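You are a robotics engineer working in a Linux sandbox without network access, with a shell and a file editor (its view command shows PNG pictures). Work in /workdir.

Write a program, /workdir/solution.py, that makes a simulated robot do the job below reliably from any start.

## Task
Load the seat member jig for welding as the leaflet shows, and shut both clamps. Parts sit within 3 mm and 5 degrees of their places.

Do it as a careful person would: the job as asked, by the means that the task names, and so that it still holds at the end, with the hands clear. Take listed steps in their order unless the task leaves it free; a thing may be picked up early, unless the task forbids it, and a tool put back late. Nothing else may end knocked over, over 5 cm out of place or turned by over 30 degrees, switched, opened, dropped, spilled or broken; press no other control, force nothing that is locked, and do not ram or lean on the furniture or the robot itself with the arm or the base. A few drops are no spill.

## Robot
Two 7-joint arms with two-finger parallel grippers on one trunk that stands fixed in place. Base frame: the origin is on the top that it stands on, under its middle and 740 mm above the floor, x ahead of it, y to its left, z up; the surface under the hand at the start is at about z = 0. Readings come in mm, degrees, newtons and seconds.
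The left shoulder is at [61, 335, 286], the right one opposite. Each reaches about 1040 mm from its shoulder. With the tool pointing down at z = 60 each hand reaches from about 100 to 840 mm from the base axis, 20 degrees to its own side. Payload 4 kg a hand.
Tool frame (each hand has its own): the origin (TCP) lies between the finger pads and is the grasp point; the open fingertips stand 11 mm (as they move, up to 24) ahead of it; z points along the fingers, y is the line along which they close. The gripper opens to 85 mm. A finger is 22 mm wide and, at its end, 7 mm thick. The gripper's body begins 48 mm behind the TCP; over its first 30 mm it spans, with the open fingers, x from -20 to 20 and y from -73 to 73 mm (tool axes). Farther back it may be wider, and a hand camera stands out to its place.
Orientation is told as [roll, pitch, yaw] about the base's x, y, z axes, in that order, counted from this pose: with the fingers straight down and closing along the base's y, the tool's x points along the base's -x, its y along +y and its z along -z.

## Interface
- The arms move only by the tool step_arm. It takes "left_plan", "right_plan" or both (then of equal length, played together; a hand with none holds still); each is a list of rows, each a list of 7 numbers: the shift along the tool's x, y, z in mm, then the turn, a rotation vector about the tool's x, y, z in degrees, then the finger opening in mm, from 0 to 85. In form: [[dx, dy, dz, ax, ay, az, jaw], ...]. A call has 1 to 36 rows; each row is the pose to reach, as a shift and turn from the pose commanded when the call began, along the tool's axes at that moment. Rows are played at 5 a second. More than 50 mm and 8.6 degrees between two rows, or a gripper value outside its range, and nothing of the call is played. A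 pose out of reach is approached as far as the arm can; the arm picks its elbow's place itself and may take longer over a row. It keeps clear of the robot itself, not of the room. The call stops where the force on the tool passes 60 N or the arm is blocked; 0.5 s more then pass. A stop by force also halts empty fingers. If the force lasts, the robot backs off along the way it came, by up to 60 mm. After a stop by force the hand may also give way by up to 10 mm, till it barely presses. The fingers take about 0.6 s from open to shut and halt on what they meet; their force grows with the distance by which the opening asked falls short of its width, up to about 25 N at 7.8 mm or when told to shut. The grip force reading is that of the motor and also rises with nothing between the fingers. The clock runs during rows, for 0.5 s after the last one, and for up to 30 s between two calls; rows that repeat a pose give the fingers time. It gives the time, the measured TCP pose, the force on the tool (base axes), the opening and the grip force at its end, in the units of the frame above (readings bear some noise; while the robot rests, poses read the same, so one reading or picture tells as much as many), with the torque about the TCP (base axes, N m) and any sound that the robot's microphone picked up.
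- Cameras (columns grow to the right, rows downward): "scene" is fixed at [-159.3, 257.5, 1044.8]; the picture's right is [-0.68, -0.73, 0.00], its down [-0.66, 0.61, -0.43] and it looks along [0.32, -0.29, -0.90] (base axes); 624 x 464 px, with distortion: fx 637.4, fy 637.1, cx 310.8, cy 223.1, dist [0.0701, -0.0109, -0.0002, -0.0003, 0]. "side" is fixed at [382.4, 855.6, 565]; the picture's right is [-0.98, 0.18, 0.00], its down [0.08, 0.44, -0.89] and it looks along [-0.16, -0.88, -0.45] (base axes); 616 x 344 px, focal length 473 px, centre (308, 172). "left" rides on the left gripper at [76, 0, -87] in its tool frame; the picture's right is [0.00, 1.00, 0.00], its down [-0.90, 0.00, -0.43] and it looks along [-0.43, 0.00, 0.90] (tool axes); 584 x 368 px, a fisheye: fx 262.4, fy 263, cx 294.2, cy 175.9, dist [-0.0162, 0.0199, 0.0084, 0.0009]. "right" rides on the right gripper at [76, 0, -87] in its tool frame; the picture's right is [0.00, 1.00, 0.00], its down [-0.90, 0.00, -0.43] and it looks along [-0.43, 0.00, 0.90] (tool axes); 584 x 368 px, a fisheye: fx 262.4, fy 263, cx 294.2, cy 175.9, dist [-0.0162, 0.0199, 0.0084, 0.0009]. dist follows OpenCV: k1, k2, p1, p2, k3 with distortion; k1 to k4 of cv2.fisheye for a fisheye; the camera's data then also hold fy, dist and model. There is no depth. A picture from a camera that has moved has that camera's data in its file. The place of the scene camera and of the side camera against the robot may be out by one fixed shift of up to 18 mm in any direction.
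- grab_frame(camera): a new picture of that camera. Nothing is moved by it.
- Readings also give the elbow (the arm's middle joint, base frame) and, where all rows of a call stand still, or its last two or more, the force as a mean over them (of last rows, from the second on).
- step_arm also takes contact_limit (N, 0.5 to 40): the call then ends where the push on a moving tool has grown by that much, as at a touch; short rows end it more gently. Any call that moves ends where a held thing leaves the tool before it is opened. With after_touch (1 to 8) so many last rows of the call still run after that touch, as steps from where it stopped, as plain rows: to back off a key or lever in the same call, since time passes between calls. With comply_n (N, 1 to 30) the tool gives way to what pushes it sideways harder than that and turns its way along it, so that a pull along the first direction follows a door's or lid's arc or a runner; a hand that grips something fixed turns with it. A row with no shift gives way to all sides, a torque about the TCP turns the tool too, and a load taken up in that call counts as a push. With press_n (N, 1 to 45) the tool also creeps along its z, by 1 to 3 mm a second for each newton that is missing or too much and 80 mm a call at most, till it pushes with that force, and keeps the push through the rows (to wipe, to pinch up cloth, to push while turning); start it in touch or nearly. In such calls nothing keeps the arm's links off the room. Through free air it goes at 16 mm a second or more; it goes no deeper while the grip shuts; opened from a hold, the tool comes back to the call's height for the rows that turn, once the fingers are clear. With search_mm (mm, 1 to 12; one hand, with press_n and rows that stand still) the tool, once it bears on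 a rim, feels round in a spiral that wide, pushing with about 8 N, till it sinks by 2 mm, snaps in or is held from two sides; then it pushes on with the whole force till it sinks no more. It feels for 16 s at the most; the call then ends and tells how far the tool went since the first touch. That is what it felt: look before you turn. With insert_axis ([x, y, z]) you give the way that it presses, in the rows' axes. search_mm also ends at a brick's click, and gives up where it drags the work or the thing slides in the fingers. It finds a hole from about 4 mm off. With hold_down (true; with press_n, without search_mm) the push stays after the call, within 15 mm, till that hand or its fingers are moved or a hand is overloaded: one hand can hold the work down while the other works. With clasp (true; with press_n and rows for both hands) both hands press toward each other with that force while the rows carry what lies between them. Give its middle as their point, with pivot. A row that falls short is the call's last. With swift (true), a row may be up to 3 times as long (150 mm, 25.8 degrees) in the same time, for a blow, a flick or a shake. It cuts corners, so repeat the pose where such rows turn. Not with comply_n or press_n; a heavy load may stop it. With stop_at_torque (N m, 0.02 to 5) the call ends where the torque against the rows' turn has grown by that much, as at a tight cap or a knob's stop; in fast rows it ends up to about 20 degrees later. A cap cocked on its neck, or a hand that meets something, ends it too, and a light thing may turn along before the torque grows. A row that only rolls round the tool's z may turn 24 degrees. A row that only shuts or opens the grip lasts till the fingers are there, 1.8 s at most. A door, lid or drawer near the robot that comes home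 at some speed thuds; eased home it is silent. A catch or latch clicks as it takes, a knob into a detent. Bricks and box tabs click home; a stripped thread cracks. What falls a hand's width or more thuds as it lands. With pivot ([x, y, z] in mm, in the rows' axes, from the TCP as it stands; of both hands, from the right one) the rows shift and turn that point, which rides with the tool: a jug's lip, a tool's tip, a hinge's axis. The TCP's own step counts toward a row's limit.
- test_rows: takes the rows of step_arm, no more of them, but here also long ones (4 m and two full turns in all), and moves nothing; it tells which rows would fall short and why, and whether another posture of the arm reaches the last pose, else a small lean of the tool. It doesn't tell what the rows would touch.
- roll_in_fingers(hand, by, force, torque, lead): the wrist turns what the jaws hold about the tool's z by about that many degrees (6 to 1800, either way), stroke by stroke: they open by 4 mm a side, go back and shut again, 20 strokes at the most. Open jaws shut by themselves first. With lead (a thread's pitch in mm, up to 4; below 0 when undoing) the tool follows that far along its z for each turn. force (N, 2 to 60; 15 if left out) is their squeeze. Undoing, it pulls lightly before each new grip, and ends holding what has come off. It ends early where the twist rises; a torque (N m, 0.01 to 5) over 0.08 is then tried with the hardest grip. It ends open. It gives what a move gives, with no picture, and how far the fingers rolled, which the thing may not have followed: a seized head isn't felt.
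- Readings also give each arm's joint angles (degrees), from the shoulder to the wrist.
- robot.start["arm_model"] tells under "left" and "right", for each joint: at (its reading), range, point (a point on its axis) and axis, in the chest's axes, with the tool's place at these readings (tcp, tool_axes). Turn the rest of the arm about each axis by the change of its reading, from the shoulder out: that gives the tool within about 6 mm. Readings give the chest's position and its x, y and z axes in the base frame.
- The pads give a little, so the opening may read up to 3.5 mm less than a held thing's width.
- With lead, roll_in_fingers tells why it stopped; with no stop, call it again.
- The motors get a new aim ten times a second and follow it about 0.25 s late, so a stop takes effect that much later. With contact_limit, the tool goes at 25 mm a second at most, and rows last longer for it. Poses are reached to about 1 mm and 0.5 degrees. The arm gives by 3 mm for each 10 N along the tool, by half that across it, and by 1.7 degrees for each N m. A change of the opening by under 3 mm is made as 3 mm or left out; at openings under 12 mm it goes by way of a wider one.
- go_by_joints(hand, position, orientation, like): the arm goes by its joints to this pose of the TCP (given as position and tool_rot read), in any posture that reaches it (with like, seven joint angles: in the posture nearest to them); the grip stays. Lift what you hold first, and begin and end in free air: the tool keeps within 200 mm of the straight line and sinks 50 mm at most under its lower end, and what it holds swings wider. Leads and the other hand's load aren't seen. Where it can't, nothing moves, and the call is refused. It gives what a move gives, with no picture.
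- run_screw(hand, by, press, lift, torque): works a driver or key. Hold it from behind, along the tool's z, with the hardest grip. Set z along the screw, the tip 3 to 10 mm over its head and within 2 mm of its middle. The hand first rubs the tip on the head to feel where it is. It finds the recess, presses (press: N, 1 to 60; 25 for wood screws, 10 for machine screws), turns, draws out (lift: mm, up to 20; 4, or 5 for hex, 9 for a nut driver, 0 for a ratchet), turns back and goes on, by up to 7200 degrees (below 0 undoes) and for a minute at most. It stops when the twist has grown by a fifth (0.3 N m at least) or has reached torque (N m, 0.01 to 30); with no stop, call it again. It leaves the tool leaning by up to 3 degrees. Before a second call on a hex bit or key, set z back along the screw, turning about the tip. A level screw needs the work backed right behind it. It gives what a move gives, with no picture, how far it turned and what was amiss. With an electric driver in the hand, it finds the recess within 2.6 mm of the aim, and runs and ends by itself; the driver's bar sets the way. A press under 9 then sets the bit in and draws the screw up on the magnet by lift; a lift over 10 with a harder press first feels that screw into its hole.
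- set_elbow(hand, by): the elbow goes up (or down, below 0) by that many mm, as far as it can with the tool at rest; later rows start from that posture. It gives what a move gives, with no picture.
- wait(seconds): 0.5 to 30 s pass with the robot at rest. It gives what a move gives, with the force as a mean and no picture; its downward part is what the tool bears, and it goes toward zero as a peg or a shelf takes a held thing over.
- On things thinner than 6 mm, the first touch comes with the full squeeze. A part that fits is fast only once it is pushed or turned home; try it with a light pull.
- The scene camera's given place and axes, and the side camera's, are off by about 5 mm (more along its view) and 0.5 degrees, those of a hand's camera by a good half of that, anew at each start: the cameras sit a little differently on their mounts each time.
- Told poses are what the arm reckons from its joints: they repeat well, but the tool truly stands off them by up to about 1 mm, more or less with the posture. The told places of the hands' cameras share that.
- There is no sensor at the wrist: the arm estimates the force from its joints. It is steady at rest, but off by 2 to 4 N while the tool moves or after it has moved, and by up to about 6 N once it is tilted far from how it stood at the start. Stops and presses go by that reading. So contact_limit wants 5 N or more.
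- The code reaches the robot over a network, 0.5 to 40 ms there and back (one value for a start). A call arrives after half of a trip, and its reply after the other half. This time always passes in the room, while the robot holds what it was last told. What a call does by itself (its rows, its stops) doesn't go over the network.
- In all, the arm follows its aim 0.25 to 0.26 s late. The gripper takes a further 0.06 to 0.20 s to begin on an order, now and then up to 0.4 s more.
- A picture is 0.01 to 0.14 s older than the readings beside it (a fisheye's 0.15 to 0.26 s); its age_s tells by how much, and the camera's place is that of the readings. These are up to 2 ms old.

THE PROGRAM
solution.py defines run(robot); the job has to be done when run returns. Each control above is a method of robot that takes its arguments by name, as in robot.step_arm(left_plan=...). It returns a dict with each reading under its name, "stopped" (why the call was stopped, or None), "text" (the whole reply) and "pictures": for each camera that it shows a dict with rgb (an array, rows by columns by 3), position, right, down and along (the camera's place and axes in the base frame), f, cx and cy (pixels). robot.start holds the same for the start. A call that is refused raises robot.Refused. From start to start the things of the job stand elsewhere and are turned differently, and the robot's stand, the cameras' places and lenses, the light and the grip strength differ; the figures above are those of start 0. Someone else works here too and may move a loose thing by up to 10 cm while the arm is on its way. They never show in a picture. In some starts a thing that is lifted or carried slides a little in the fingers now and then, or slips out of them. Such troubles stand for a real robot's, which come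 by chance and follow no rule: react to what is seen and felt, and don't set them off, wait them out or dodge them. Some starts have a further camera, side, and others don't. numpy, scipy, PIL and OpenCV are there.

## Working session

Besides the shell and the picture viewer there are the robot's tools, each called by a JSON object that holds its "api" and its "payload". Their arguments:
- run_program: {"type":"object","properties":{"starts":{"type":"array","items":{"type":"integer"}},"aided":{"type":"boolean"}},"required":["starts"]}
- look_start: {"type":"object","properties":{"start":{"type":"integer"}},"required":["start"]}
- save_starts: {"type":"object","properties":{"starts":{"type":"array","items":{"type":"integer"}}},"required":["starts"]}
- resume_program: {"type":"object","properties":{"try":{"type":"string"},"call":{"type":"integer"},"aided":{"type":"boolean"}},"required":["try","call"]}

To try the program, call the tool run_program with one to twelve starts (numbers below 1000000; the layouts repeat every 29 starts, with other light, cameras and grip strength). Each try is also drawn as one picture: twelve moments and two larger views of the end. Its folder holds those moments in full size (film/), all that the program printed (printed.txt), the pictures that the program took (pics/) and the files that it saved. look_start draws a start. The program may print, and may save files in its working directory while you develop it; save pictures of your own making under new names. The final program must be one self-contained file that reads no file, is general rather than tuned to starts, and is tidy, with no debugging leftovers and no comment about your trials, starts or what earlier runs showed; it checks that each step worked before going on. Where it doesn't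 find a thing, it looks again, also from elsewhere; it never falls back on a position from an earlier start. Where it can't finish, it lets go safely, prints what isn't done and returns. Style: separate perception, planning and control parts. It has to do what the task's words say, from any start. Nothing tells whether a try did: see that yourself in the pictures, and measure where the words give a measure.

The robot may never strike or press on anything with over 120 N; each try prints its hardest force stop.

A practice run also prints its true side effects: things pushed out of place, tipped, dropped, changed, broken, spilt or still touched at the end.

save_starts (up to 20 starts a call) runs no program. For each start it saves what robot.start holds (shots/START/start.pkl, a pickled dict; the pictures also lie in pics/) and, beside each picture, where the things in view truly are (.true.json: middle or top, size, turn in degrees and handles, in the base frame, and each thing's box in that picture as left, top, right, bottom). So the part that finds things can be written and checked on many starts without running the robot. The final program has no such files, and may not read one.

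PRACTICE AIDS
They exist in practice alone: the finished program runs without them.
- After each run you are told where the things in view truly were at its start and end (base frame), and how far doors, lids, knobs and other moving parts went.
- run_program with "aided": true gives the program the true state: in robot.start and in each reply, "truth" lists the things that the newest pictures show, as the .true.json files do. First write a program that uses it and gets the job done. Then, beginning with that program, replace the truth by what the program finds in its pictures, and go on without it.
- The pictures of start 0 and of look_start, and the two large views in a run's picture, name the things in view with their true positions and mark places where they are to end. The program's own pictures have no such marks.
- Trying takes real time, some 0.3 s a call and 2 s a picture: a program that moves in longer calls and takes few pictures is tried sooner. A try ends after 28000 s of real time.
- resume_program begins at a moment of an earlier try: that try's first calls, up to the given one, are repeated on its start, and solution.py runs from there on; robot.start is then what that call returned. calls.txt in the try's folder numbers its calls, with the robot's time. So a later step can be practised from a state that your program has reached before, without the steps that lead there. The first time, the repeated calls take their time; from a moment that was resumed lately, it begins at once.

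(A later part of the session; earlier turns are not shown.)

{"api": "run_program", "payload": {"starts": [140,141,142,143,144,145], "aided": true}}

```text
start 140: the program ran to its end; ended at 3535 s after 1291 calls; force stops 0; side effects: none; picture: runs/035_start140/film.png
truly, at the start (base frame, mm): pressed channel middle [158.0, -102.0, 8.0], turned -93.0 degrees; dark angle bracket middle [76.0, 99.0, 21.0], turned 158.0 degrees; gold bridge bracket middle [192.0, -393.0, 13.0], turned -114.0 degrees; large weld nut middle [336.0, 190.0, 5.0], turned -123.0 degrees; large weld nut middle [198.0, 263.0, 5.0], turned -104.0 degrees; leaflet middle [492.0, -81.0, 133.0], turned -95.0 degrees; red hold-down clamp middle [285.0, 110.0, 74.0], turned to 95.0 degrees (shut 0.0, open 95.0); yellow hold-down clamp middle [285.0, -309.0, 75.0], turned to 95.0 degrees (shut 0.0, open 95.0)
truly, at the end (base frame, mm): pressed channel middle [284.0, -100.0, 44.0], turned -90.0 degrees; dark angle bracket middle [76.0, 99.0, 21.0], turned 158.0 degrees; gold bridge bracket middle [192.0, -393.0, 13.0], turned -114.0 degrees; large weld nut middle [271.0, -76.0, 43.0], turned 156.0 degrees; large weld nut middle [285.0, -103.0, 43.0], turned 91.0 degrees; red hold-down clamp middle [285.0, 110.0, 74.0], turned to 95.0 degrees (shut 0.0, open 95.0); yellow hold-down clamp middle [285.0, -309.0, 75.0], turned to 95.0 degrees (shut 0.0, open 95.0); leaflet middle [492.0, -81.0, 133.0], turned -95.0 degrees
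truly, parts that move: red hold-down clamp turns from 0 (shut) to 95 (open) degrees: 95 at the start, 95 to 95 on the way, 95 at the end; yellow hold-down clamp turns from 0 (shut) to 95 (open) degrees: 95 at the start, 95 to 95 on the way, 95 at the end
INJECTED drop of weld nut at [-65.   3. 119.]
the fingers didn't get hold of the weld nut
the fingers didn't get hold of the weld nut
INJECTED drop of weld nut at [-23. -24. 120.]
drag ('weld ', 0, [-25.0, -14.0, 43.0], 0.77) -23 False 14s
shove ('weld ', 0, [-25.0, -14.0, 43.0], 0.77) -23 False 1s
drag ('weld ', 0, [-24.0, -14.0, 43.0], 0.78) -24 False 11s
shove ('weld ', 0, [-24.0, -14.0, 43.0], 0.78) -24 False 1s
drag ('weld ', 0, [-24.0, -14.0, 43.0], 0.77) -24 False 14s
shove ('weld ', 0, [-24.0, -14.0, 43.0], 0.77) -24 False 1s
drag ('weld ', 0, [-24.0, -14.0, 43.0], 0.77) -24 False 16s
shove ('weld ', 0, [-24.0, -14.0, 43.0], 0.77) -24 False 2s
drag ('weld ', 0, [-24.0, -14.0, 43.0], 0.78) -24 False 15s
shove ('weld ', 0, [-24.0, -14.0, 43.0], 0.78) -24 False 1s
drag ('weld ', 0, [-24.0, -14.0, 43.0], 0.78) -23 False 13s
shove ('weld ', 0, [-24.0, -14.0, 43.0], 0.78) -23 False 1s
drag ('weld ', 0, [-24.0, -14.0, 43.0], 0.79) -23 False 12s
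shove ('weld ', 0, [-24.0, -14.0, 43.0], 0.79) -23 False 1s
drag ('weld ', 0, [-24.0, -14.0, 43.0], 0.8) -24 False 14s
shove ('weld ', 0, [-24.0, -14.0, 43.0], 0.8) -24 False 1s
drag ('weld ', 0, [-25.0, -14.0, 43.0], 0.8) -24 False 11s
shove ('weld ', 0, [-25.0, -14.0, 43.0], 0.8) -24 False 1s
drag ('weld ', 0, [-25.0, -14.0, 43.0], 0.8) -23 False 12s
shove ('weld ', 0, [-25.0, -14.0, 43.0], 0.8) -23 False 1s
drag ('weld ', 0, [-25.0, -14.0, 43.0], 0.78) -24 False 13s
shove ('weld ', 0, [-25.0, -14.0, 43.0], 0.78) -24 False 1s
drag ('weld ', 0, [-24.0, -14.0, 43.0], 0.78) -24 False 11s
shove ('weld ', 0, [-24.0, -14.0, 43.0], 0.78) -24 False 1s
loading the second weld nut didn't work out
Not done: loading the second weld nut, loading the angle bracket, loading the bridge bracket, shutting the red clamp, shutting the
cpu 1814 longest 34

start 141: the program ran to its end; ended at 1777 s after 946 calls; force stops 0; side effects: none; picture: runs/035_start141/film.png
truly, at the start (base frame, mm): pressed channel middle [554.0, 205.0, 8.0], turned 87.0 degrees; dark angle bracket middle [309.0, 173.0, 21.0], turned 175.0 degrees; gold bridge bracket middle [662.0, 599.0, 13.0], turned 118.0 degrees; large weld nut middle [433.0, 88.0, 5.0], turned -9.0 degrees; large weld nut middle [191.0, 244.0, 5.0], turned -117.0 degrees; leaflet middle [332.0, 607.0, 133.0], turned 41.0 degrees; yellow hold-down clamp middle [583.0, 561.0, 75.0], turned to 95.0 degrees (shut 0.0, open 95.0); red hold-down clamp middle [287.0, 265.0, 74.0], turned to 95.0 degrees (shut 0.0, open 95.0); copper crown middle [194.0, -110.0, 11.0], turned 45.0 degrees; red scrap tray middle [145.0, 11.0, 14.0], turned 45.0 degrees
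truly, at the end (base frame, mm): pressed channel middle [435.0, 413.0, 44.0], turned 45.0 degrees; dark angle bracket middle [309.0, 173.0, 21.0], turned 175.0 degrees; gold bridge bracket middle [662.0, 599.0, 13.0], turned 118.0 degrees; large weld nut middle [410.0, 388.0, 43.0], turned -45.0 degrees; large weld nut middle [437.0, 415.0, 43.0], turned -136.0 degrees; red hold-down clamp middle [287.0, 265.0, 74.0], turned to 95.0 degrees (shut 0.0, open 95.0); leaflet middle [332.0, 607.0, 133.0], turned 41.0 degrees; yellow hold-down clamp middle [583.0, 561.0, 75.0], turned to 95.0 degrees (shut 0.0, open 95.0)
truly, parts that move: yellow hold-down clamp turns from 0 (shut) to 95 (open) degrees: 95 at the start, 95 to 95 on the way, 95 at the end; red hold-down clamp turns from 0 (shut) to 95 (open) degrees: 95 at the start, 95 to 95 on the way, 95 at the end
the left hand was stopped on its way: stopped in row 9 (left hand): the held thing left the tool
INJECTED drop of weld nut at [-59.  10. 119.]
drag ('weld ', 0, [-59.0, 10.0, 43.0], 0.64) -7 True 3s
lifting the weld nut was stopped
lifting the weld nut was stopped
INJECTED drop of weld nut at [-21.   6. 119.]
drag ('weld ', 0, [-21.0, 5.0, 43.0], 0.62) 17 True 9s
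the fingers didn't get hold of the weld nut
the left hand was stopped on its way: stopped in row 14 (left hand): the held thing left the tool
drag ('weld ', 90, [-60.0, -13.0, 46.0], 0.61) -38 False 0s
shove ('weld ', 90, [-60.0, -13.0, 46.0], 0.61) -38 True 1s
there is no way for the weld nut
the fingers didn't get hold of the weld nut
practice ends here
Not done: loading the angle bracket, loading the bridge bracket, shutting the red clamp, shutting the yellow clamp
cpu 598 longest 23

start 142: the program ran to its end; ended at 822 s after 387 calls; force stops 0; side effects: none; picture: runs/035_start142/film.png
truly, at the start (base frame, mm): pressed channel middle [603.0, 388.0, 8.0], turned 59.0 degrees; dark angle bracket middle [330.0, 90.0, 21.0], turned 64.0 degrees; gold bridge bracket middle [712.0, 537.0, 13.0], turned -52.0 degrees; large weld nut middle [500.0, 139.0, 5.0], turned 147.0 degrees; large weld nut middle [472.0, 228.0, 5.0], turned 123.0 degrees; leaflet middle [319.0, 614.0, 133.0], turned 44.0 degrees; red hold-down clamp middle [287.0, 265.0, 74.0], turned to 95.0 degrees (shut 0.0, open 95.0); yellow hold-down clamp middle [583.0, 561.0, 75.0], turned to 95.0 degrees (shut 0.0, open 95.0); red scrap tray middle [145.0, 11.0, 14.0], turned 45.0 degrees; copper crown middle [194.0, -110.0, 11.0], turned 45.0 degrees
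truly, at the end (base frame, mm): pressed channel middle [435.0, 413.0, 44.0], turned 45.0 degrees; dark angle bracket middle [330.0, 90.0, 21.0], turned 64.0 degrees; gold bridge bracket middle [712.0, 537.0, 13.0], turned -52.0 degrees; large weld nut middle [410.0, 388.0, 43.0], turned 136.0 degrees; large weld nut middle [436.0, 415.0, 43.0], turned 135.0 degrees; red hold-down clamp middle [287.0, 265.0, 74.0], turned to 95.0 degrees (shut 0.0, open 95.0); leaflet middle [319.0, 614.0, 133.0], turned 44.0 degrees; yellow hold-down clamp middle [583.0, 561.0, 75.0], turned to 95.0 degrees (shut 0.0, open 95.0)
truly, parts that move: red hold-down clamp turns from 0 (shut) to 95 (open) degrees: 95 at the start, 95 to 95 on the way, 95 at the end; yellow hold-down clamp turns from 0 (shut) to 95 (open) degrees: 95 at the start, 95 to 95 on the way, 95 at the end
INJECTED drop of weld nut at [-73.  10. 119.]
drag ('weld ', 0, [-74.0, 9.0, 43.0], 0.75) -4 True 2s
INJECTED drop of weld nut at [-18. -12. 118.]
drag ('weld ', 0, [-20.0, -13.0, 43.0], 0.75) -16 True 7s
practice ends here
Not done: loading the angle bracket, loading the bridge bracket, shutting the red clamp, shutting the yellow clamp
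cpu 343 longest 26

start 143: the program ran to its end; ended at 1139 s after 544 calls; force stops 0; side effects: none; picture: runs/035_start143/film.png
truly, at the start (base frame, mm): pressed channel middle [535.0, 200.0, 8.0], turned -172.0 degrees; dark angle bracket middle [687.0, 335.0, 21.0], turned 163.0 degrees; gold bridge bracket middle [700.0, 519.0, 13.0], turned 41.0 degrees; large weld nut middle [312.0, 130.0, 5.0], turned 157.0 degrees; large weld nut middle [277.0, 185.0, 5.0], turned 12.0 degrees; leaflet middle [349.0, 614.0, 133.0], turned 43.0 degrees; yellow hold-down clamp middle [583.0, 561.0, 75.0], turned to 95.0 degrees (shut 0.0, open 95.0); red hold-down clamp middle [287.0, 265.0, 74.0], turned to 95.0 degrees (shut 0.0, open 95.0); red scrap tray middle [145.0, 11.0, 14.0], turned 45.0 degrees; copper crown middle [194.0, -110.0, 11.0], turned 45.0 degrees
truly, at the end (base frame, mm): pressed channel middle [435.0, 413.0, 44.0], turned 45.0 degrees; dark angle bracket middle [687.0, 335.0, 21.0], turned 163.0 degrees; gold bridge bracket middle [700.0, 519.0, 13.0], turned 41.0 degrees; large weld nut middle [436.0, 414.0, 43.0], turned -135.0 degrees; large weld nut middle [409.0, 388.0, 43.0], turned 135.0 degrees; red hold-down clamp middle [287.0, 265.0, 74.0], turned to 95.0 degrees (shut 0.0, open 95.0); leaflet middle [349.0, 614.0, 133.0], turned 43.0 degrees; yellow hold-down clamp middle [583.0, 561.0, 75.0], turned to 95.0 degrees (shut 0.0, open 95.0)
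truly, parts that move: yellow hold-down clamp turns from 0 (shut) to 95 (open) degrees: 95 at the start, 95 to 95 on the way, 95 at the end; red hold-down clamp turns from 0 (shut) to 95 (open) degrees: 95 at the start, 95 to 95 on the way, 95 at the end
INJECTED drop of weld nut at [-19. -10. 120.]
drag ('weld ', 0, [-19.0, -13.0, 43.0], 0.65) 4 True 4s
INJECTED drop of weld nut at [-24. -29. 118.]
drag ('weld ', 0, [-25.0, -15.0, 43.0], 0.62) -4 True 8s
drag ('weld ', 0, [-55.0, -3.0, 43.0], 0.76) -25 True 1s
practice ends here
Not done: loading the angle bracket, loading the bridge bracket, shutting the red clamp, shutting the yellow clamp
cpu 449 longest 25

start 144: the program ran to its end; ended at 1652 s after 764 calls; force stops 0; side effects: none; picture: runs/035_start144/film.png
truly, at the start (base frame, mm): pressed channel middle [158.0, 128.0, 8.0], turned -84.0 degrees; dark angle bracket middle [210.0, 360.0, 21.0], turned -154.0 degrees; gold bridge bracket middle [36.0, -151.0, 13.0], turned -92.0 degrees; large weld nut middle [305.0, 246.0, 5.0], turned 59.0 degrees; large weld nut middle [249.0, 243.0, 5.0], turned -171.0 degrees; leaflet middle [482.0, -44.0, 133.0], turned -93.0 degrees; red hold-down clamp middle [285.0, 210.0, 74.0], turned to 95.0 degrees (shut 0.0, open 95.0); leaflet middle [464.0, 640.0, 133.0], turned -90.0 degrees; yellow hold-down clamp middle [285.0, -209.0, 75.0], turned to 95.0 degrees (shut 0.0, open 95.0); red scrap tray middle [205.0, 490.0, 14.0], turned -90.0 degrees
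truly, at the end (base frame, mm): pressed channel middle [285.0, 0.0, 44.0], turned -90.0 degrees; dark angle bracket middle [210.0, 360.0, 21.0], turned -154.0 degrees; gold bridge bracket middle [36.0, -151.0, 13.0], turned -92.0 degrees; large weld nut middle [285.0, 36.0, 43.0], turned 0.0 degrees; large weld nut middle [285.0, -2.0, 43.0], turned 180.0 degrees; red hold-down clamp middle [285.0, 210.0, 74.0], turned to 95.0 degrees (shut 0.0, open 95.0); leaflet middle [482.0, -44.0, 133.0], turned -93.0 degrees; yellow hold-down clamp middle [285.0, -209.0, 75.0], turned to 95.0 degrees (shut 0.0, open 95.0); burnt pin middle [91.0, 668.0, 35.0], turned -90.0 degrees; copper crown middle [85.0, 540.0, 11.0], turned -90.0 degrees; red scrap tray middle [205.0, 490.0, 14.0], turned -90.0 degrees; leaflet middle [464.0, 640.0, 133.0], turned -90.0 degrees
truly, parts that move: red hold-down clamp turns from 0 (shut) to 95 (open) degrees: 95 at the start, 95 to 95 on the way, 95 at the end; yellow hold-down clamp turns from 0 (shut) to 95 (open) degrees: 95 at the start, 95 to 95 on the way, 95 at the end
INJECTED drop of weld nut at [-57.   9. 120.]
drag ('weld ', 0, [-57.0, 8.0, 44.0], 0.75) -2 True 3s
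drag ('weld ', 0, [-59.0, 5.0, 43.0], 0.76) -15 True 2s
drag ('weld ', 0, [-59.0, 5.0, 42.0], 0.78) -15 True 1s
drag ('weld ', 0, [-60.0, 4.0, 42.0], 0.76) -14 True 2s
drag ('weld ', 0, [-59.0, 5.0, 43.0], 0.76) -15 True 2s
drag ('weld ', 0, [-59.0, 5.0, 42.0], 0.77) -14 True 2s
practice ends here
Not done: loading the angle bracket, loading the bridge bracket, shutting the red clamp, shutting the yellow clamp
cpu 664 longest 28

start 145: the program ran to its end; ended at 1997 s after 902 calls; force stops 0; side effects: none; picture: runs/035_start145/film.png
truly, at the start (base frame, mm): pressed channel middle [169.0, 20.0, 8.0], turned -89.0 degrees; dark angle bracket middle [269.0, 265.0, 21.0], turned -87.0 degrees; gold bridge bracket middle [76.0, -158.0, 13.0], turned -73.0 degrees; large weld nut middle [293.0, 199.0, 5.0], turned 75.0 degrees; large weld nut middle [133.0, 249.0, 5.0], turned 32.0 degrees; leaflet middle [495.0, 5.0, 133.0], turned -91.0 degrees; red hold-down clamp middle [285.0, 160.0, 74.0], turned to 95.0 degrees (shut 0.0, open 95.0); leaflet middle [464.0, 590.0, 133.0], turned -90.0 degrees; red scrap tray middle [205.0, 440.0, 14.0], turned -90.0 degrees; yellow hold-down clamp middle [285.0, -259.0, 75.0], turned to 95.0 degrees (shut 0.0, open 95.0); copper crown middle [85.0, 490.0, 11.0], turned -90.0 degrees
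truly, at the end (base frame, mm): pressed channel middle [285.0, -50.0, 44.0], turned -90.0 degrees; dark angle bracket middle [186.0, 250.0, 21.0], turned -60.0 degrees; gold bridge bracket middle [76.0, -158.0, 13.0], turned -73.0 degrees; large weld nut middle [285.0, -14.0, 43.0], turned -180.0 degrees; large weld nut middle [285.0, -52.0, 43.0], turned -89.0 degrees; red hold-down clamp middle [285.0, 160.0, 74.0], turned to 95.0 degrees (shut 0.0, open 95.0); leaflet middle [495.0, 5.0, 133.0], turned -91.0 degrees; yellow hold-down clamp middle [285.0, -259.0, 75.0], turned to 95.0 degrees (shut 0.0, open 95.0); burnt pin middle [91.0, 618.0, 35.0], turned -90.0 degrees; leaflet middle [464.0, 590.0, 133.0], turned -90.0 degrees; red scrap tray middle [205.0, 440.0, 14.0], turned -90.0 degrees
truly, parts that move: red hold-down clamp turns from 0 (shut) to 95 (open) degrees: 95 at the start, 95 to 95 on the way, 95 at the end; yellow hold-down clamp turns from 0 (shut) to 95 (open) degrees: 95 at the start, 95 to 95 on the way, 95 at the end
LACKING weld nut {((-299.0, -152.0, 5.0), 0), ((-250.0, 8.0, 5.0), 0)}
the fingers didn't get hold of the weld nut
the weld nut is no longer where it was
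INJECTED drop of weld nut at [-70.  -8. 120.]
drag ('weld ', 0, [-70.0, -8.0, 43.0], 0.79) -17 True 2s
drag ('weld ', 0, [-249.0, 8.0, 4.0], 0.73) -13 False 0s
shove ('weld ', 0, [-249.0, 8.0, 4.0], 0.73) -13 False 2s
there is no way for the weld nut
go_by_joints was refused: it found no way there; nothing moved
go_by_joints was refused: it found no way there; nothing moved
go_by_joints was refused: it found no way there; nothing moved
INJECTED drop of weld nut at [-20.   7. 119.]
drag ('weld ', 0, [-19.0, 12.0, 43.0], 0.72) -9 True 7s
practice ends here
Not done: loading the angle bracket, loading the bridge bracket, shutting the red clamp, shutting the yellow clamp
cpu 787 longest 26
```

```bash
cd /workdir; cut -c1-260 runs/035_start145/debug.txt | head -120
```

```text
  untangled left [-164.1  -25.  -127.5   69.1  -19.5   94.8   19.7] -> [-8.  18.6  7.  70.5 -2.2 90.9  2.1]
  #14 loose: [('chann', 0, [-70.0, -117.0, 8.0], 0.83), ('bridg', 0, [109.0, -210.0, 12.0], 0.79), ('angle', 0, [-315.0, -16.0, 21.0], 0.7), ('weld ', 0, [-299.0, -153.0, 4.0], 0.72)]
LACKING weld nut {((-299.0, -152.0, 5.0), 0), ((-250.0, 8.0, 5.0), 0)}
  untangled left [  1.5  31.3 -67.1  68.8  28.8  96.8 -23.9] -> [38.  18.8  1.  70.2 -0.2 91.   0.5]
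  #[15, 16, 17, 18, 19] finds [('weld ', 90, [-257.0, 120.0, 9.0], 0.52)] true {((-299.0, -152.0, 5.0), 0), ((-250.0, 8.0, 5.0), 0)}
  #[20, 21, 22] confirm_find REJECTED
  #[23, 24, 25, 26] finds [('weld ', 59, [-36.0, -78.0, 22.0], 0.49), ('weld ', 59, [-123.0, -86.0, 13.0], 0.46), ('weld ', 60, [-7.0, -77.0, 23.0], 0.46)] true {((-299.0, -152.0, 5.0), 0), ((-250.0, 8.0, 5.0), 0)}
  #[27, 28, 29] confirm_find ('weld ', 60, [-31.0, -80.0, 17.0], 0.45)
  approach channel entry 45 goal tilt 0 1 NONE 5s
  approach channel entry 0 goal tilt 0 12 NONE 3s
  approach channel entry 0 goal tilt 0 12 NONE 3s
  approach channel entry 0 goal tilt 0 12 NONE 3s
  approach channel entry 0 goal tilt 0 12 NONE 4s
  approach channel entry 0 goal tilt 0 10 NONE 3s
  approach weld nut entry 0 goal tilt 0 36 right axis 1 skew -36 gap 48.53924268668099 [ 22. -14. -53.] [ 0. 42.  0.] 2s
  #30 confirm weld nut [ 1.7 -1.6 -1.5  1.6  0.7  1. ] 0.6
  t=334 do/_ld/load/rearrange/move/take/line_to/_pl right CL [191.4 -18.8  41.8] [ 21.7 -14.1 -53.5] F [-0.1 -3.9  1.5] w 47.9 
  #31 gripped weld nut [-1.5  6.8  2.3 37.8  0.1 24.4] true-est [ 86.1 215.3 -13.3] tilt 0 support 0.63
the fingers didn't get hold of the weld nut
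  #[32, 33] finds [] true {((-299.0, -152.0, 5.0), 0), ((-250.0, 8.0, 5.0), 0)}
  #[32, 33, 34, 35, 36] finds [] true {((-299.0, -152.0, 5.0), 0), ((-250.0, 8.0, 5.0), 0)}
  #[37, 38, 39, 40, 41] finds [('weld ', 90, [-262.0, 125.0, 9.0], 0.61), ('weld ', 90, [129.0, 115.0, 10.0], 0.53)] true {((-299.0, -152.0, 5.0), 0), ((-250.0, 8.0, 5.0), 0)}
  #[42, 43, 44] confirm_find REJECTED
  #[45, 46, 47] confirm_find REJECTED
  #[48, 49, 50, 51] finds [('weld ', 98, [-94.0, -4.0, 72.0], 0.54), ('weld ', 60, [-31.0, -78.0, 22.0], 0.52)] true {((-299.0, -152.0, 5.0), 0), ((-250.0, 8.0, 5.0), 0)}
  #[52, 53, 54] confirm_find ('weld ', 90, [-101.0, -8.0, 47.0], 0.54)
  approach channel entry 45 goal tilt 0 1 right axis 1 skew 0 gap 70.0 [ -0.  -0. -89.] [ -0.   0. -90.] 2s
  #55 confirm channel [-0.3  1.   0.  -0.  -0.   0.1] 0.85
  t=585 do/_ld/take/line_to/_pl right CL [169.4  20.   21.6] [  0.1  -0.3 -89.3] F [-0.1 -1.1  1.9] w 70.3 
  #56 gripped channel [ 0.2  0.5  0.1 -0.  -0.  -0.1] true-est [-0.5  0.2 -0.1] tilt 0 support 0.77
  #57 held channel change [ 0.1  0.1 -0.6  0.1  0.1 -0.1] support 0.82 true-est [-0.7  0.3 -1.1] tilt 0
  t=602 do/_ld/_dl/deliver/lower/line_to/_pl right CL [285.  -50.8 107. ] [  0.1  -0.3 -90.3] F [-0.3 -1.8 -1.9] w 58.1 
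  t=606 do/_ld/_dl/deliver/lower/line_to/_pl right CL [284.3 -50.8  57.8] [  0.1  -0.3 -90.2] F [-0.3 -1.6  3.2] w 58.1 
  #58 held channel change [ 0.2 -0.1 -0.1 -0.  -0.4  0. ] support 0.83 true-est [ 0.1  0.2 -0.8] tilt 0
  #59 seated channel 0.85 [-0.   0.   0.2 -0.  -0.2 -0. ] true-est [0.2 0.5 0.2] tilt 0
  approach weld nut entry 19 goal tilt 0 4 NONE 0s
  approach weld nut entry 0 goal tilt 0 36 NONE 0s
  approach weld nut entry 0 goal tilt 90 4 right axis 2 skew -36 gap 24.571220220006786 [  0.   0. -37.] [-0.  0. -0.] 20s
  #60 confirm weld nut [ -0.3   0.    2.8   0.  -16.2   0. ] 0.39
the weld nut is no longer where it was
  #[61, 62] finds [('weld ', 0, [-251.0, 2.0, 4.0], 0.51)] true {((-299.0, -152.0, 5.0), 0), ((-250.0, 8.0, 5.0), 0)}
  unreachable ch/look_round/look_at/go right [252. 200. 100.   0. -30. 360.] 27 row 19: the arm would meet the other arm; short by 2.0 mm and 3.0 degrees; another posture of the ar [ 73.  43.  24.  87. -38.  52. -92.]
  #[63, 64, 65] confirm_find ('weld ', 0, [-249.0, 8.0, 4.0], 0.73)
  approach weld nut entry 19 goal tilt 0 4 right axis 0 skew 0 gap 41.0 [ -0.  -6. 119.] [ 0. -6. 90.] 1s
  #66 confirm weld nut [-0.2 -0.5  0.   0.  -0.   2.9] 0.85
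  t=707 do/_ld/take/line_to/_pl right CL [133.2 247.4  26.4] [  0.1  -5.9 120.5] F [-1.1 -1.5  2.4] w 40.9 
  #67 gripped weld nut [0.1 0.5 0.  0.  0.  0. ] true-est [-0.1  0.6  0.5] tilt 0 support 0.8
  t=720 do/_ld/_dl/line_to/_pl right CL [276.7  19.3  89.2] [ 0.  -6.1 73.5] F [ 0.2 -2.2  2.3] w 19.1 
INJECTED drop of weld nut at [-70.  -8. 120.]
  #[68, 69] finds [] true {((-72.0, -8.0, 43.0), 0), ((-250.0, 8.0, 5.0), 0)}
  #[68, 69, 70, 71, 72] finds [('weld ', 0, [-70.0, -8.0, 43.0], 0.8), ('weld ', 90, [-75.0, -6.0, 38.0], 0.51), ('weld ', 90, [-55.0, 25.0, 42.0], 0.48)] true {((-72.0, -8.0, 43.0), 0), ((-250.0, 8.0, 5.0), 0)}
  #[73, 74, 75] confirm_find ('weld ', 0, [-70.0, -8.0, 43.0], 0.79)
  approach weld nut entry 19 goal tilt 0 4 NONE 2s
  approach weld nut entry 0 goal tilt 0 12 NONE 11s
  approach weld nut entry 0 goal tilt 0 12 NONE 10s
  approach weld nut entry 0 goal tilt 0 12 NONE 15s
  approach weld nut entry 0 goal tilt 0 12 NONE 12s
  approach weld nut entry 0 goal tilt 0 12 NONE 9s
  #76 confirm weld nut [-0.3 -0.2 -0.   0.  -0.  -1.9] 0.77
  nudge way [(-70.4, -7.3, 71.7, -18), (-69.0, 0.3, 71.7, -45)]
  t=906 do/_ld/load/drag/_sh/nudge/act2/drag/line_to/_pl left CL [278.4  20.   77. ] [  -0.2   -0.2 -108.2] F [-1.5 -0.4 -0.1] w 0.0 
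  t=908 do/_ld/load/drag/_sh/nudge/act2/drag/line_to/_pl left CL [278.7  19.7  71.9] [  -0.2   -0.2 -108.2] F [-2.4  0.6  3.3] w 0.0 stopped in row 7 (left hand): the force on the tool changed by as much as was asked; the commanded pose now li
  t=912 do/_ld/load/drag/_sh/nudge/act2/drag/_pl left ['press_n'] [288.8  17.   72. ] [   0.2    0.2 -148.2] F [-3.5 -2.8  8.4] w 0.0 
  ended [-67.5   3.9  72. ] -58
drag ('weld ', 0, [-70.0, -8.0, 43.0], 0.79) -17 True 2s
  #[78, 79] finds [] true {((-250.0, 8.0, 5.0), 0), ((-71.0, -7.0, 43.0), 0)}
  #[78, 79, 80, 81, 82] finds [('weld ', 0, [-70.0, -7.0, 43.0], 0.75), ('weld ', 0, [-70.0, -7.0, 35.0], 0.49), ('weld ', 90, [-55.0, 25.0, 42.0], 0.45)] true {((-250.0, 8.0, 5.0), 0), ((-71.0, -7.0, 43.0), 0)}
  #[83, 84, 85] confirm_find ('weld ', 0, [-70.0, -7.0, 43.0], 0.77)
  approach weld nut entry 19 goal tilt 0 4 NONE 2s
  untangled right [ 87.8 -31.3 107.2  71.8  29.7  96.8 -23.8] -> [-45.7  18.6   6.6  70.4  -1.8  91.    1.9]
  approach weld nut entry 0 goal tilt 0 12 right axis 0 skew -18 gap 35.94139670273192 [ -0.  -6. -41.] [  0.  -6. -30.] 10s
  #86 confirm weld nut [-0.1  0.  -0.   0.  -0.   1.3] 0.61
  t=1054 do/_ld/load/rearrange/move/take/line_to/_pl right CL [283.7  15.3  68.7] [  0.2  -6.  -40.8] F [ 0.4 -2.4  2.6] w 36.0 
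  #87 gripped weld nut [-0.9 -4.1  0.1 -0.  -0.  -8.7] true-est [0.2 0.  1.3] tilt 2 support 0.54
  #88 held weld nut change [-0.1 -0.3 -0.3  0.2  0.2 -0.5] support 0.66 true-est [-0.4  0.7  0.6] tilt 2
  t=1067 do/_ld/load/rearrange/move/_dl/deliver/lower/line_to/_pl right CL [154.5  65.6  35.5] [  0.5  -6.5 -21.9] F [ 1.5 -2.8  1.8] w 19.5 
  t=1069 do/_ld/load/rearrange/move/_dl/deliver/lower/line_to/_pl right CL [155.3  65.3  30.3] [  0.6  -6.5 -21.8] F [-0.8 -1.4  4. ] w 19.5 
  #[89, 90] finds [('weld ', 0, [-120.0, -140.0, 4.0], 0.72)] true {((-250.0, 8.0, 5.0), 0), ((-120.0, -140.0, 5.0), 0)}
  #[91, 92, 93] confirm_find ('weld ', 0, [-120.0, -140.0, 4.0], 0.78)
  approach weld nut entry 19 goal tilt 0 4 NONE 1s
  approach weld nut entry 19 goal tilt 0 4 right axis 1 skew 0 gap 41.0 [  -0.   -0. -114.] [ -0.  -0. 180.] 0s
  #94 confirm weld nut [ 0.4  0.5 -0.   0.  -0.   1. ] 0.86
  t=1129 do/_ld/take/line_to/_pl right CL [144.8  69.   25.6] [  -0.2   -0.1 -114.2] F [ 0.6 -1.6  2.3] w 41.6 
  #95 gripped weld nut [ 0.1 -0.  -0.   0.  -0.  -0. ] true-est [-0.1  0.8  0.6] tilt 0 support 0.65
  #96 held weld nut change [-0.1  0.   0.7 -0.   0.3  0. ] support 0.75 true-est [1.2 0.5 1. ] tilt 0
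  t=1142 do/_ld/_dl/deliver/lower/line_to/_pl right CL [284.7 -51.9  90. ] [   0.    -0.2 -179.9] F [ 0.6 -0.9  1.3] w 18.8 
  t=1145 do/_ld/_dl/deliver/lower/line_to/_pl right CL [284.3 -52.5  64.4] [   0.    -0.2 -180. ] F [-0.3 -1.4  3.8] w 18.8 
  #97 held weld nut change [ 0.   0.1  0.5 -0.  -0.   0. ] support 0.86 true-est [0.4 0.9 1.1] tilt 0
  #98 seated weld nut 0.76 [ 0.3  0.3 -0.1 -0.   0.  -0.3] true-est [ 0.2  0.5 -0.2] tilt 0
  approach weld nut entry 19 goal tilt 0 4 NONE 1s
  approach weld nut entry 0 goal tilt 0 12 NONE 4s
  approach weld nut entry 0 goal tilt 0 12 NONE 5s
  approach weld nut entry 0 goal tilt 0 12 NONE 6s
  approach weld nut entry 0 goal tilt 0 12 NONE 4s
  approach weld nut entry 0 goal tilt 0 12 NONE 4s
  approach angle bracket entry 0 goal tilt 0 12 right axis 0 skew 0 gap 24.7 [  -0.   30. -178.] [   0.   30. -150.] 3s
  #99 confirm angle bracket [ 0.1  0.2  0.  -0.   0.   0.2] 0.84
  t=1205 do/_ld/load/rearrange/move/take/line_to/_pl right CL [264.9 236.7  44.9] [  -0.1   29.9 -177.6] F [ 1.2 -1.2  1.8] w 26.4 
  #100 gripped angle bracket [ 0.3 -0.5 -0.  -0.  -0.  -0.1] true-est [0.6 0.7 0.2] tilt 0 support 0.78
  #101 held angle bracket change [-0.8  0.1  1.3 -0.3  0.5  0. ] support 0.85 true-est [0.6 0.7 1.3] tilt 0
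  t=1217 do/_ld/load/rearrange/move/_dl/deliver/lower/line_to/_pl right CL [194.9 223.1  51.5] [  -0.4   29.5 -150.2] F [ 1.1 -1.3  1.7] w 3.3 
  t=1219 do/_ld/load/rearrange/move/_dl/deliver/lower/line_to/_pl right CL [194.9 223.8  45.3] [  -0.4   29.5 -150.2] F [ 2.1 -3.4  0.5] w 2.6 
  #[102, 103] finds [('angle', 0, [-300.0, -100.0, 21.0], 0.76)] true {((-300.0, -99.0, 21.0), 0)}
  #[104, 105, 106] confirm_find ('angle', 0, [-300.0, -100.0, 20.0], 0.77)
  approach weld nut entry 19 goal tilt 0 4 NONE 1s
  unreachable nexpr>/move/_ap/approach right [284. 209.  28.  -0.  36. 131.] 8 row 6: the arm would meet the other arm; short by 9.0 mm and 10.0 degrees; no clear posture reaches  [ 72.  48.  25.  79. -52.  71. -59.]
  approach weld nut entry 0 goal tilt 0 12 NONE 6s
  unreachable nexpr>/move/_ap/approach right [284. 209.  28.  -0.  36. 131.] 8 row 6: the arm would meet the other arm; short by 9.0 mm and 10.0 degrees; no clear posture reaches  [ 72.  48.  25.  79. -52.  71. -59.]
  approach weld nut entry 0 goal tilt 0 12 NONE 5s
  unreachable nexpr>/move/_ap/approach right [284. 209.  28.  -0.  36. 131.] 8 row 6: the arm would meet the other arm; short by 9.0 mm and 10.0 degrees; no clear posture reaches  [ 72.  48.  25.  79. -52.  71. -59.]
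  approach weld nut entry 0 goal tilt 0 12 NONE 5s
  unreachable nexpr>/move/_ap/approach right [284. 209.  28.  -0.  36. 131.] 8 row 6: the arm would meet the other arm; short by 9.0 mm and 10.0 degrees; no clear posture reaches  [ 72.  48.  25.  79. -52.  71. -59.]
  approach weld nut entry 0 goal tilt 0 12 NONE 6s
  approach weld nut entry 0 goal tilt 0 12 NONE 6s
drag ('weld ', 0, [-249.0, 8.0, 4.0], 0.73) -13 False 0s
shove ('weld ', 0, [-249.0, 8.0, 4.0], 0.73) -13 False 2s
  #[110, 111] finds [('weld ', 0, [-248.0, 7.0, 4.0], 0.6)] true {((1.0, 0.0, 43.0), 0), ((-250.0, 8.0, 5.0), 0)}
  #[112, 113, 114] confirm_find ('weld ', 0, [-249.0, 8.0, 4.0], 0.76)
  approach weld nut entry 19 goal tilt 0 4 NONE 2s
  unreachable nexpr>/move/_ap/approach right [284. 209.  28.  -0.  36. 129.] 11 row 8: the arm would meet the other arm; short by 7.0 mm and 13.0 degrees; no clear posture reaches  [ 67.  58.  14.  53. -19.  84. -24.]
```

```bash
cd /workdir; cat dev/c2_grasps.py
```

```text
TILT_LIMITS = (58.0, 67.0)
HOVER = 55.0
TIGHTEST = -0.9
FINGER_SLACK = 22.0
MEETING_HEIGHT, STANDOFF = 460.0, 80.0
SQUARE, ASKEW = (0,), tuple(range(-36, 46, 9))
PARKING_YAWS = range(0, 360, 30)
NUT_LANE = 16.0


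def up_in(frame):
    """Which way is up in a thing's own axes."""
    return tuple(frame[2, :3].round(3))


@lru_cache(maxsize=None)
def holds(kind, up_before, up_after):
    """Ways to hold a part on its way from one way of resting to another, as (cost, load)."""
    ups, found = np.array([up_before, up_after]), []
    steepest = np.clip(np.degrees(np.arccos(np.clip(ups[0] @ ups[1], -1, 1))) / 2 + 7, *TILT_LIMITS)
    for grip in kind.grips:
        axis, low, high = np.eye(3)[grip.axis], np.array(grip.low, float), np.array(grip.high, float)
        if np.any(abs(ups @ axis) > (0.75, 0.35)):
            continue
        centre, size = (low + high) / 2, (high - low) * (1 - axis)
        face = np.array(list(itertools.product(*(np.arange(0.5 - side / 2, side / 2) if side else [0.0]
                                                 for side in size))))
        face = face[kind.shape.distance(centre + face + (grip.width / 2 - 0.7) * axis) < 0]
        tip, shifts = fingertip_reach(grip.width), np.arange(-18.0, 18.1, 1.5)
        for turn, lift in itertools.product(range(0, 360, 6), (2.0, 4.5, 8.0, 11.5, 15.0)):
            z = Rotation.from_rotvec(turn * axis, degrees=True).apply(np.roll(axis, 1))
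            x = np.cross(axis, z)
            tilts = np.degrees(np.arccos(np.clip(-ups @ z, -1, 1)))
            if tilts.max() > steepest:
                continue
            depths = np.min([(abs(up) @ size / 2 - lift + up @ x * shifts - abs(up @ x) * PAD_HALF_WIDTH) / -(up @ z)
                             for up in ups], 0)
            covered = (abs(face @ x - shifts[:, None]) < PAD_HALF_WIDTH - 0.7) & (face @ z < depths[:, None] - 0.7)
            area = covered.sum(1) + 1e-3
            off_centre = np.linalg.norm(np.cross(covered @ face / area[:, None], ups[1]), axis=1)
            costs = 250 / area + off_centre / 2
            costs += grip.penalty + tilts.mean() / 9 + lift / 8
            near_best = np.unique(np.clip(costs.argmin() + [-4, 0, 4], 0, len(shifts) - 1))
            for k, sense in itertools.product(near_best, (1, -1)):
                if area[k] >= 20:
                    tool, origin = np.eye(4), centre + shifts[k] * x + (depths[k] - tip) * z
                    tool[:3] = np.column_stack([sense * x, sense * axis, z, origin])
                    found.append((costs[k] + 2 * (k != costs.argmin()), Load(kind, grip, inverse(tool), grip.width)))
    return found


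def between(first, second, count=6):
    """Tool poses on a straight line, all turned like the first."""
    return [shifted(first, share * (second - first)[:3, 3]) for share in np.linspace(0, 1, count)]


@dataclass
class Transfer:
    """How a part gets from where it lies to a goal, which it enters from entry mm above."""
    load: Load
    skew: float
    gap: float
    hover: np.ndarray
    pick: np.ndarray
    goal: np.ndarray
    entry: float

    @property
    def lifted(self):
        return shifted(self.hover, 5 * UP)

    @property
    def place(self):
        return self.goal @ inverse(self.load.held)

    @property
    def above(self):
        return shifted(self.place, (self.entry + self.load.margin + 2) * UP)

    def resembles(self, other):
        return is_alike(self.pick, other.pick) and is_alike(self.place, other.place)


def is_alike(first, second):
    return sum(separation(first, second)) < 13


def release_opening(load):
    return max(load.width + 7, 13.0)


def withdrawn(tool, entry):
    """Where the hand goes once it has let go: straight up from the pins, and backward on the table."""
    return shifted(tool, (entry + 30) * UP) if entry else backed_off(tool, 45)


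def placing_clearance(space, load, goal, entry):
    """How clear the hand stays as it lowers a part to its goal, lets go and withdraws."""
    place = goal @ inverse(load.held)
    coming = between(place, shifted(place, (entry + load.margin) * UP), 4)
    going = between(place, withdrawn(place, entry), 4)
    return min(space.hand_clearance(coming, load.width),
               space.adding(load.kind.shape, goal).hand_clearance(going, release_opening(load)))


def strain(spare):
    """The cost of a posture that has so many degrees to spare."""
    return np.where(spare > 1, np.maximum(0, 14 - spare) / 3, np.inf)


def reachable_goals(reach, load, goals, entry):
    """The goals that an arm reaches with its load, as (cost, how far the wrist is wound there, goal's index)."""
    places = np.array([goals, goals]) @ inverse(load.held)
    places[1, :, 2, 3] += entry + load.margin + 2
    _, _, wound, spare = reach.posture(np.vstack(places))
    costs = strain(spare.reshape(2, -1).min(0))
    return [(costs[k], wound[k], k) for k in np.flatnonzero(np.isfinite(costs))]


def tightness(reach, space, load, goal, entry):
    """The cost of putting a load at a goal where room is short; infinite where there is too little."""
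    place = goal @ inverse(load.held)
    has_room = entry or space.load_clearance([shifted(place, 8 * UP)], load) > 6
    clearance = placing_clearance(space, load, goal, entry) if has_room else -1
    return max(0, 1.5 - clearance) if clearance >= 0 and space.forearm_clearance(reach, [place]) > 0 else np.inf


def placings(reach, space, load, goals, entry, wound_now):
    """The goals that a held part can be put at, the best first."""
    options = [(cost + tightness(reach, space, load, goals[k], entry) + abs(wound - wound_now) / 100, k)
               for cost, wound, k in reachable_goals(reach, load, goals, entry)]
    return [goals[k] for cost, k in sorted(options) if np.isfinite(cost)]


def picking_ways(space, load, frame, pick, width):
    """Clear ways to come down on a part and lift it, as (cost, gap between the fingers, hover pose)."""
    with_part = space.adding(load.kind.shape, frame)
    gaps = [min(width + slack, JAW_OPEN) for slack in (FINGER_SLACK, 12)]
    if max(with_part.hand_clearance([pick], gap) for gap in gaps) < TIGHTEST:
        return
    for way in [UP] if -pick[2, 2] > 0.999 else [-pick[:3, 2], UP]:
        hover = shifted(pick, HOVER * way)
        lifting = between(pick, shifted(hover, 5 * UP))
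        if space.load_clearance(lifting[1:], load) > min(1, space.load_clearance([pick], load) - 0.5):
            shut = space.hand_clearance(lifting, width)
            for extra, gap in zip((0, 2), gaps):
                shutting = min(space.hand_clearance([pick], opening) for opening in np.linspace(gap, width, 4)[1:-1])
                clearance = min(shut, shutting, with_part.hand_clearance(between(pick, hover), gap))
                if clearance >= TIGHTEST:
                    yield extra + max(0, 4 - clearance) + 6 * max(0, -clearance), gap, hover


def best_picking(reach, space, part, load, skew, pick):
    """The best way to take hold of a part at this pose, as (cost, gap, hover pose); None if there is none."""
    ways = picking_ways(space, load, part.frame, pick, load.width * abs(direction(skew)).sum())
    way = min((way for way in ways if reach.spare(way[2]) > 1), key=lambda way: way[0], default=None)
    if way is None or space.forearm_clearance(reach, [pick]) < 0:
        return None
    eye = transform(pick, HAND_EYE)
    blindness = 1.5 * (not space.in_sight(eye, part.middle)) + 4 * max(0, 0.6 - unit(eye - part.middle)[2])
    return way[0] + blindness, *way[1:]


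def reachable_picks(reach, part, up_after, wound_now, skews):
    """The poses in which an arm could have its fingers on a part, as (cost, load, skew, pose, wrist's winding)."""
    middle = pose(part.middle)
    turned = {skew: middle @ pose(rpy=(0, 0, skew)) @ inverse(middle) @ part.frame for skew in skews}
    options = [(cost + min(abs(skew), 18) / 3, load, skew, turned[skew] @ inverse(load.held))
               for cost, load in holds(part.kind, up_in(part.frame), up_after)
               for skew in skews if not skew or load.width < 2 * PAD_HALF_WIDTH]
    _, _, wounds, spares = reach.posture(np.reshape([option[3] for option in options], (-1, 4, 4)))
    extras = strain(spares) + abs(wounds - wound_now) / 300
    return [(cost + extra, *rest, wound) for (cost, *rest), extra, wound in zip(options, extras, wounds)]


def transfers(reach, space, part, goals, entry, wound_now, skews=SQUARE, patience=10.0):
    """An arm's ways to take a part to one of the goals, as (cost, transfer), best first.

    Goals far down the list cost more. skews lists by how much the fingers may stand askew to
    faces that they span with their width. The search ends after patience seconds with no find.
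    """
    order, queue = itertools.count(), []
    reachable = lru_cache(None)(lambda load: reachable_goals(reach, load, goals, entry))
    tight = lru_cache(None)(lambda load, k: tightness(reach, space, load, goals[k], entry))

    def put(cost, check, *option):
        if np.isfinite(cost):
            heapq.heappush(queue, (cost, next(order), check, option))

    def check_pick(cost, load, skew, pick, wound):
        way = reachable(load) and best_picking(reach, space, part, load, skew, pick)
        for extra, place_wound, k in reachable(load) if way else ():
            put(cost + way[0] + extra + abs(place_wound - wound) / 150 + 2 * (k // len(PARKING_YAWS)), check_place,
                Transfer(load, skew, *way[1:], pick, goals[k], entry), k)

    def check_place(cost, transfer, k):
        put(cost + tight(transfer.load, k), None, transfer)

    for cost, *option in reachable_picks(reach, part, up_in(goals[0]), wound_now, skews):
        put(cost, check_pick, *option)
    deadline = time.process_time() + patience
    while queue:
        cost, _, check, option = heapq.heappop(queue)
        if check is None:
            yield cost, option[0]
            deadline = time.process_time() + patience
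        elif time.process_time() < deadline or check is check_place and time.process_time() < deadline + patience / 2:
            check(cost, *option)


def column(tool):
    return between(tool, shifted(tool, HOVER * UP), 4)


def path_through(tools, yaw_near):
    path = [stance_of(tools[0], yaw_near)]
    for tool in tools[1:]:
        path.append(stance_of(tool, path[-1][5]))


def can_stroke(reach, space, tools, least=0.0):
    """Whether the shut hand can come down to the first of these poses, go through them and rise again."""
    if reach.spare(*tools) < 1 or space.hand_clearance(tools, 0) < least:
        return False
    passed = [*column(tools[0]), *tools_along(subdivide(path_through(tools, 0), 3, 8)), *column(tools[-1])]
    return (reach.spare(*passed) > 1 and space.hand_clearance(passed, 0) > least
            and space.forearm_clearance(reach, tools) > 0)


def touches(part, angle):
    """Poses of the shut fingers just short of a part that they would push this way, as (cost, pose)."""
    shape, way, tips = part.kind.shape, direction(angle), gripper_points(0)[0]
    tips, steps = tips[tips[:, 2] > -10], np.arange(-shape.radius - 20, shape.radius, 1.5)
    bottom = transform(part.frame, shape.corners)[:, 2].min()
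    for turn, lift, aside in itertools.product((0, 90, 180, 270), (2.5, 6, 11, 17), (0, -0.3, 0.3)):
        place = np.r_[part.middle[:2], bottom + lift + fingertip_reach(0)]
        tool = tool_pose(place + aside * shape.radius * direction(angle + 90), (0, 0, angle + turn))
        swept = transform(inverse(part.frame), transform(tool, tips) + steps[:, None, None] * way)
        gaps = shape.distance(swept.reshape(-1, 3)).reshape(len(steps), -1).min(1)
        for k in np.flatnonzero((gaps[:-3] > 2) & (gaps[1:-2] <= 2) & (gaps[3:] < 0)):
            glancing = 1.5 - (gaps[k] - gaps[k + 1])
            yield 3 * glancing + (turn % 180 == 0) / 3 + lift / 15 + 2 * abs(aside), shifted(tool, steps[k] * way)


def shoves(reach, space, part):
    """An arm's ways to push a part to where it has more room, as tool poses, best first."""
    points, lengths, options = transform(part.frame, part.kind.shape.points) + 2 * UP, np.arange(0, 41, 2), []
    for angle in range(0, 360, 15):
        gaps = np.array([space.distance(points + length * direction(angle)) for length in lengths])
        is_free = np.cumprod(np.all(gaps > min(gaps[0].min(), 0) - 0.5, 1)) * (lengths > 2)
        room = is_free * (np.minimum(gaps, 25).mean(1) + lengths / 40)
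        if is_free.any():
            push = (lengths[room.argmax()] + 3) * direction(angle)
            options += [(cost - room.max(), first, shifted(first, push)) for cost, first in touches(part, angle)]
    with_part = space.adding(part.kind.shape, part.frame)
    for _, first, last in sorted(options, key=lambda option: option[0]):
        if can_stroke(reach, space, [first, last]) and with_part.hand_clearance(column(first), 0) > 0:
            yield first, last


def nut_tracks(space, nut, jig):
    """Paths on the channel's floor, in the jig's frame, that lead a nut to where fingers get round it; the best first.

    A path goes straight there, or along the wall and past the pins.
    """
    x, y, _ = transform(inverse(jig), nut.middle)
    yaw, lane = wrap(4 * heading((inverse(jig) @ nut.frame)[:3, 0])) / 4, np.copysign(NUT_LANE, y)
    stances = lambda *places: np.array([(x, y, CHANNEL_FLOOR, 0, 0, yaw) for x, y, yaw in places])
    body, options = transform(FINGERS_DOWN, NUT.shape.points + 2 * UP), []
    for end, turn in itertools.product(range(-120, 121, 3), range(-45, 46, 15)):
        pinches = stances((end, 0, turn), (end, 0, turn + 90)) + (0, 0, fingertip_reach(19) + 3, 0, 0, 0)
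        room = max(space.hand_clearance([pinch], 31) for pinch in jig @ tools_along(pinches))
        for via in [(), *(((x + step, lane, 0), (end, lane, 0)) for step in (0, -5, 5))] if room > 0 else ():
            track = stances((x, y, yaw), *via, (end, 0, turn))
            options.append((abs(np.diff(track, axis=0)).sum() / 25 - min(room, 4), track))
    for _, track in sorted(options, key=lambda option: option[0]):
        gaps = [space.distance(transform(frame, body)).min() for frame in jig @ tools_along(subdivide(track, 3, 8))]
        if min(gaps) > min(gaps[0], 0) - 1.5:
            yield track


def drags(jig, reach, space, part):
    """An arm's ways to press on a nut that lies flat in the channel and slide it, as tool poses, best first.

    Where the fingers can't stay on it all along its track, they take it a part of the way.
    """
    _, y, z = transform(inverse(jig), part.middle)
    if part.kind is NUT and abs(part.frame[2, 2]) > 0.97 and abs(y) < 20 and 0 < z - CHANNEL_FLOOR < 8:
        offsets = sorted(itertools.product((0, -4, 4), (0, -1.5, 1.5, -3, 3, -6, 6)), key=np.linalg.norm)
        presses = [pose((*offset, -NUT.shape.high[2] - fingertip_reach(0)), (0, 0, yaw))
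                   for offset in offsets for yaw in range(0, 360, 15)]
        for track in itertools.islice(nut_tracks(space, part, jig), 3):
            for count, least, press in itertools.product(range(len(track), 1, -1), (0, TIGHTEST), presses):
                tools = jig @ tools_along(track[:count]) @ press
                if sum(separation(tools[0], tools[-1])) > 8 and can_stroke(reach, space, tools, least):
                    yield tools


def free_spots(space, reaches, jig, kind, near):
    """Places before the jig with room to set a part down and take it anew, the handiest first."""
    spots = transform(jig, level_grid((-360, -260), (34, 9), 20.0, 4.0).reshape(-1, 3))
    room = np.min([space.distance(spots + z * UP, 200.0) for z in (0, 60)], 0) - min(kind.shape.radius, 60)
    tools = [[tool_pose(spot + 25 * UP, (0, 0, heading(reach.shoulder - spot))) for spot in spots] for reach in reaches]
    spare = np.max([reach.posture(np.array(own))[3] for reach, own in zip(reaches, tools)], 0)
    costs = np.linalg.norm(spots - near, axis=1) / 50 + np.maximum(60 - room, 0) / 6 + np.maximum(20 - spare, 0) / 3
    chosen = []
    for k in np.argsort(costs):
        is_apart = all(np.linalg.norm(spots[k] - other) > 70 for other in chosen)
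        if is_apart and room[k] > -0.15 * kind.shape.radius and spots[k, 0] > 60:
            chosen.append(spots[k])
    return chosen


def parking_goals(kind, lie, *spots):
    return [kind.resting(lie, *spot[:2], yaw) for spot in spots for yaw in PARKING_YAWS]


def uprightness(lie):
    return pose(rpy=lie)[2, 2]


def righter_lies(part):
    """The ways of putting a part down that leave it nearer to upright than it is; the best first."""
    lies = sorted(part.kind.lies + part.kind.tumbles, key=uprightness, reverse=True)
    return [lie for lie in lies if uprightness(lie) > part.frame[2, 2] + 0.3]


def has_way_on(reaches, space, part, seat, jig):
    """Whether a hand could take a part to its seat, or else turn it nearer to upright where it lies."""
    aims = [(part.kind.twins(jig @ seat.place), seat.entry)]
    aims += [(parking_goals(part.kind, lie, part.middle), 0) for lie in righter_lies(part)]
    return any(next(transfers(reach, space, part, goals, entry, 0.0, patience=0.7), None)
               for goals, entry in aims for reach in reaches)


def halts(reaches, space, part, seat, jig):
    """Where a part can be put so that it lies better for its way to its seat, as lists of goals; the best first."""
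    kind, spots = part.kind, free_spots(space, reaches, jig, part.kind, part.middle)
    for lie in righter_lies(part) if spots else ():
        yield parking_goals(kind, lie, *spots[:3])
    for lie, spot in itertools.product(kind.lies, spots[:5]):
        if abs(uprightness(lie) - part.frame[2, 2]) < 0.5 and holds(kind, up_in(part.frame), up_in(pose(rpy=lie))):
            yield [goal for goal in parking_goals(kind, lie, spot) if sum(separation(goal, part.frame)) > 25
                   and has_way_on(reaches, space, Sighting(kind, goal, 1.0), seat, jig)]


def backed_off(tool, distance):
    return shifted(tool, -distance * tool[:3, 2])


def way_in(reach, tool):
    """The path on which a hand leans over from its own side to a pose between the arms."""
    near = stance_of(backed_off(tool, STANDOFF), 180)
    own_side = np.r_[reach.lookout(0, 420)[:2, 3], MEETING_HEIGHT, 0, 0, near[5]]
    return np.array([own_side, near, stance_of(tool, near[5])])


def free_holds(load):
    """The ways to hold a part from its upper side that stay clear of a hand that has it as this load."""
    in_the_way = gripper_shape(round(load.width))
    for cost, other in holds(load.kind, tuple(UP), tuple(UP)):
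        tool = load.held @ inverse(other.held)
        points = [transform(backed_off(tool, distance), gripper_points(round(other.width + slack))[0])
                  for distance, slack in ((0, 0), (0, FINGER_SLACK), (10, FINGER_SLACK), (20, FINGER_SLACK))]
        if in_the_way.distance(np.vstack(points)).min() > 2.5:
            yield cost, other


def takeovers(taker, options, frame):
    """An arm's ways to take a part in the air by one of these holds, as (cost, load, pose), best first."""
    ways = []
    for cost, load in options:
        tool = frame @ inverse(load.held)
        extra = strain(taker.spare(*tools_along(way_in(taker, tool)))) + 30 * max(tool[2, 2], 0)
        ways.append((cost + extra, load, tool))
    return sorted((way for way in ways if np.isfinite(way[0])), key=lambda way: way[0])


def meetings(giver, taker, load):
    """Poses between the arms in which a hand can hold out its load to the other one, the best first."""
    options, ranked = sorted(free_holds(load), key=lambda option: option[0])[:30], []
    for tilt, ahead, spin in itertools.product((75, 86), (360, 420, 480), (0, 180)):
        tool = tool_pose((ahead, 0, MEETING_HEIGHT), (0, tilt, 90 * giver.outward)) @ pose(rpy=(0, 0, spin))
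        extra = strain(giver.spare(*tools_along(way_in(giver, tool)))) + abs(giver.posture(tool[None])[2][0]) / 100
        ranked += [(cost + extra, tool) for cost, _, _ in takeovers(taker, options, tool @ load.held)[:1]]
    return [tool for cost, tool in sorted(ranked, key=lambda option: option[0]) if np.isfinite(cost)]
```

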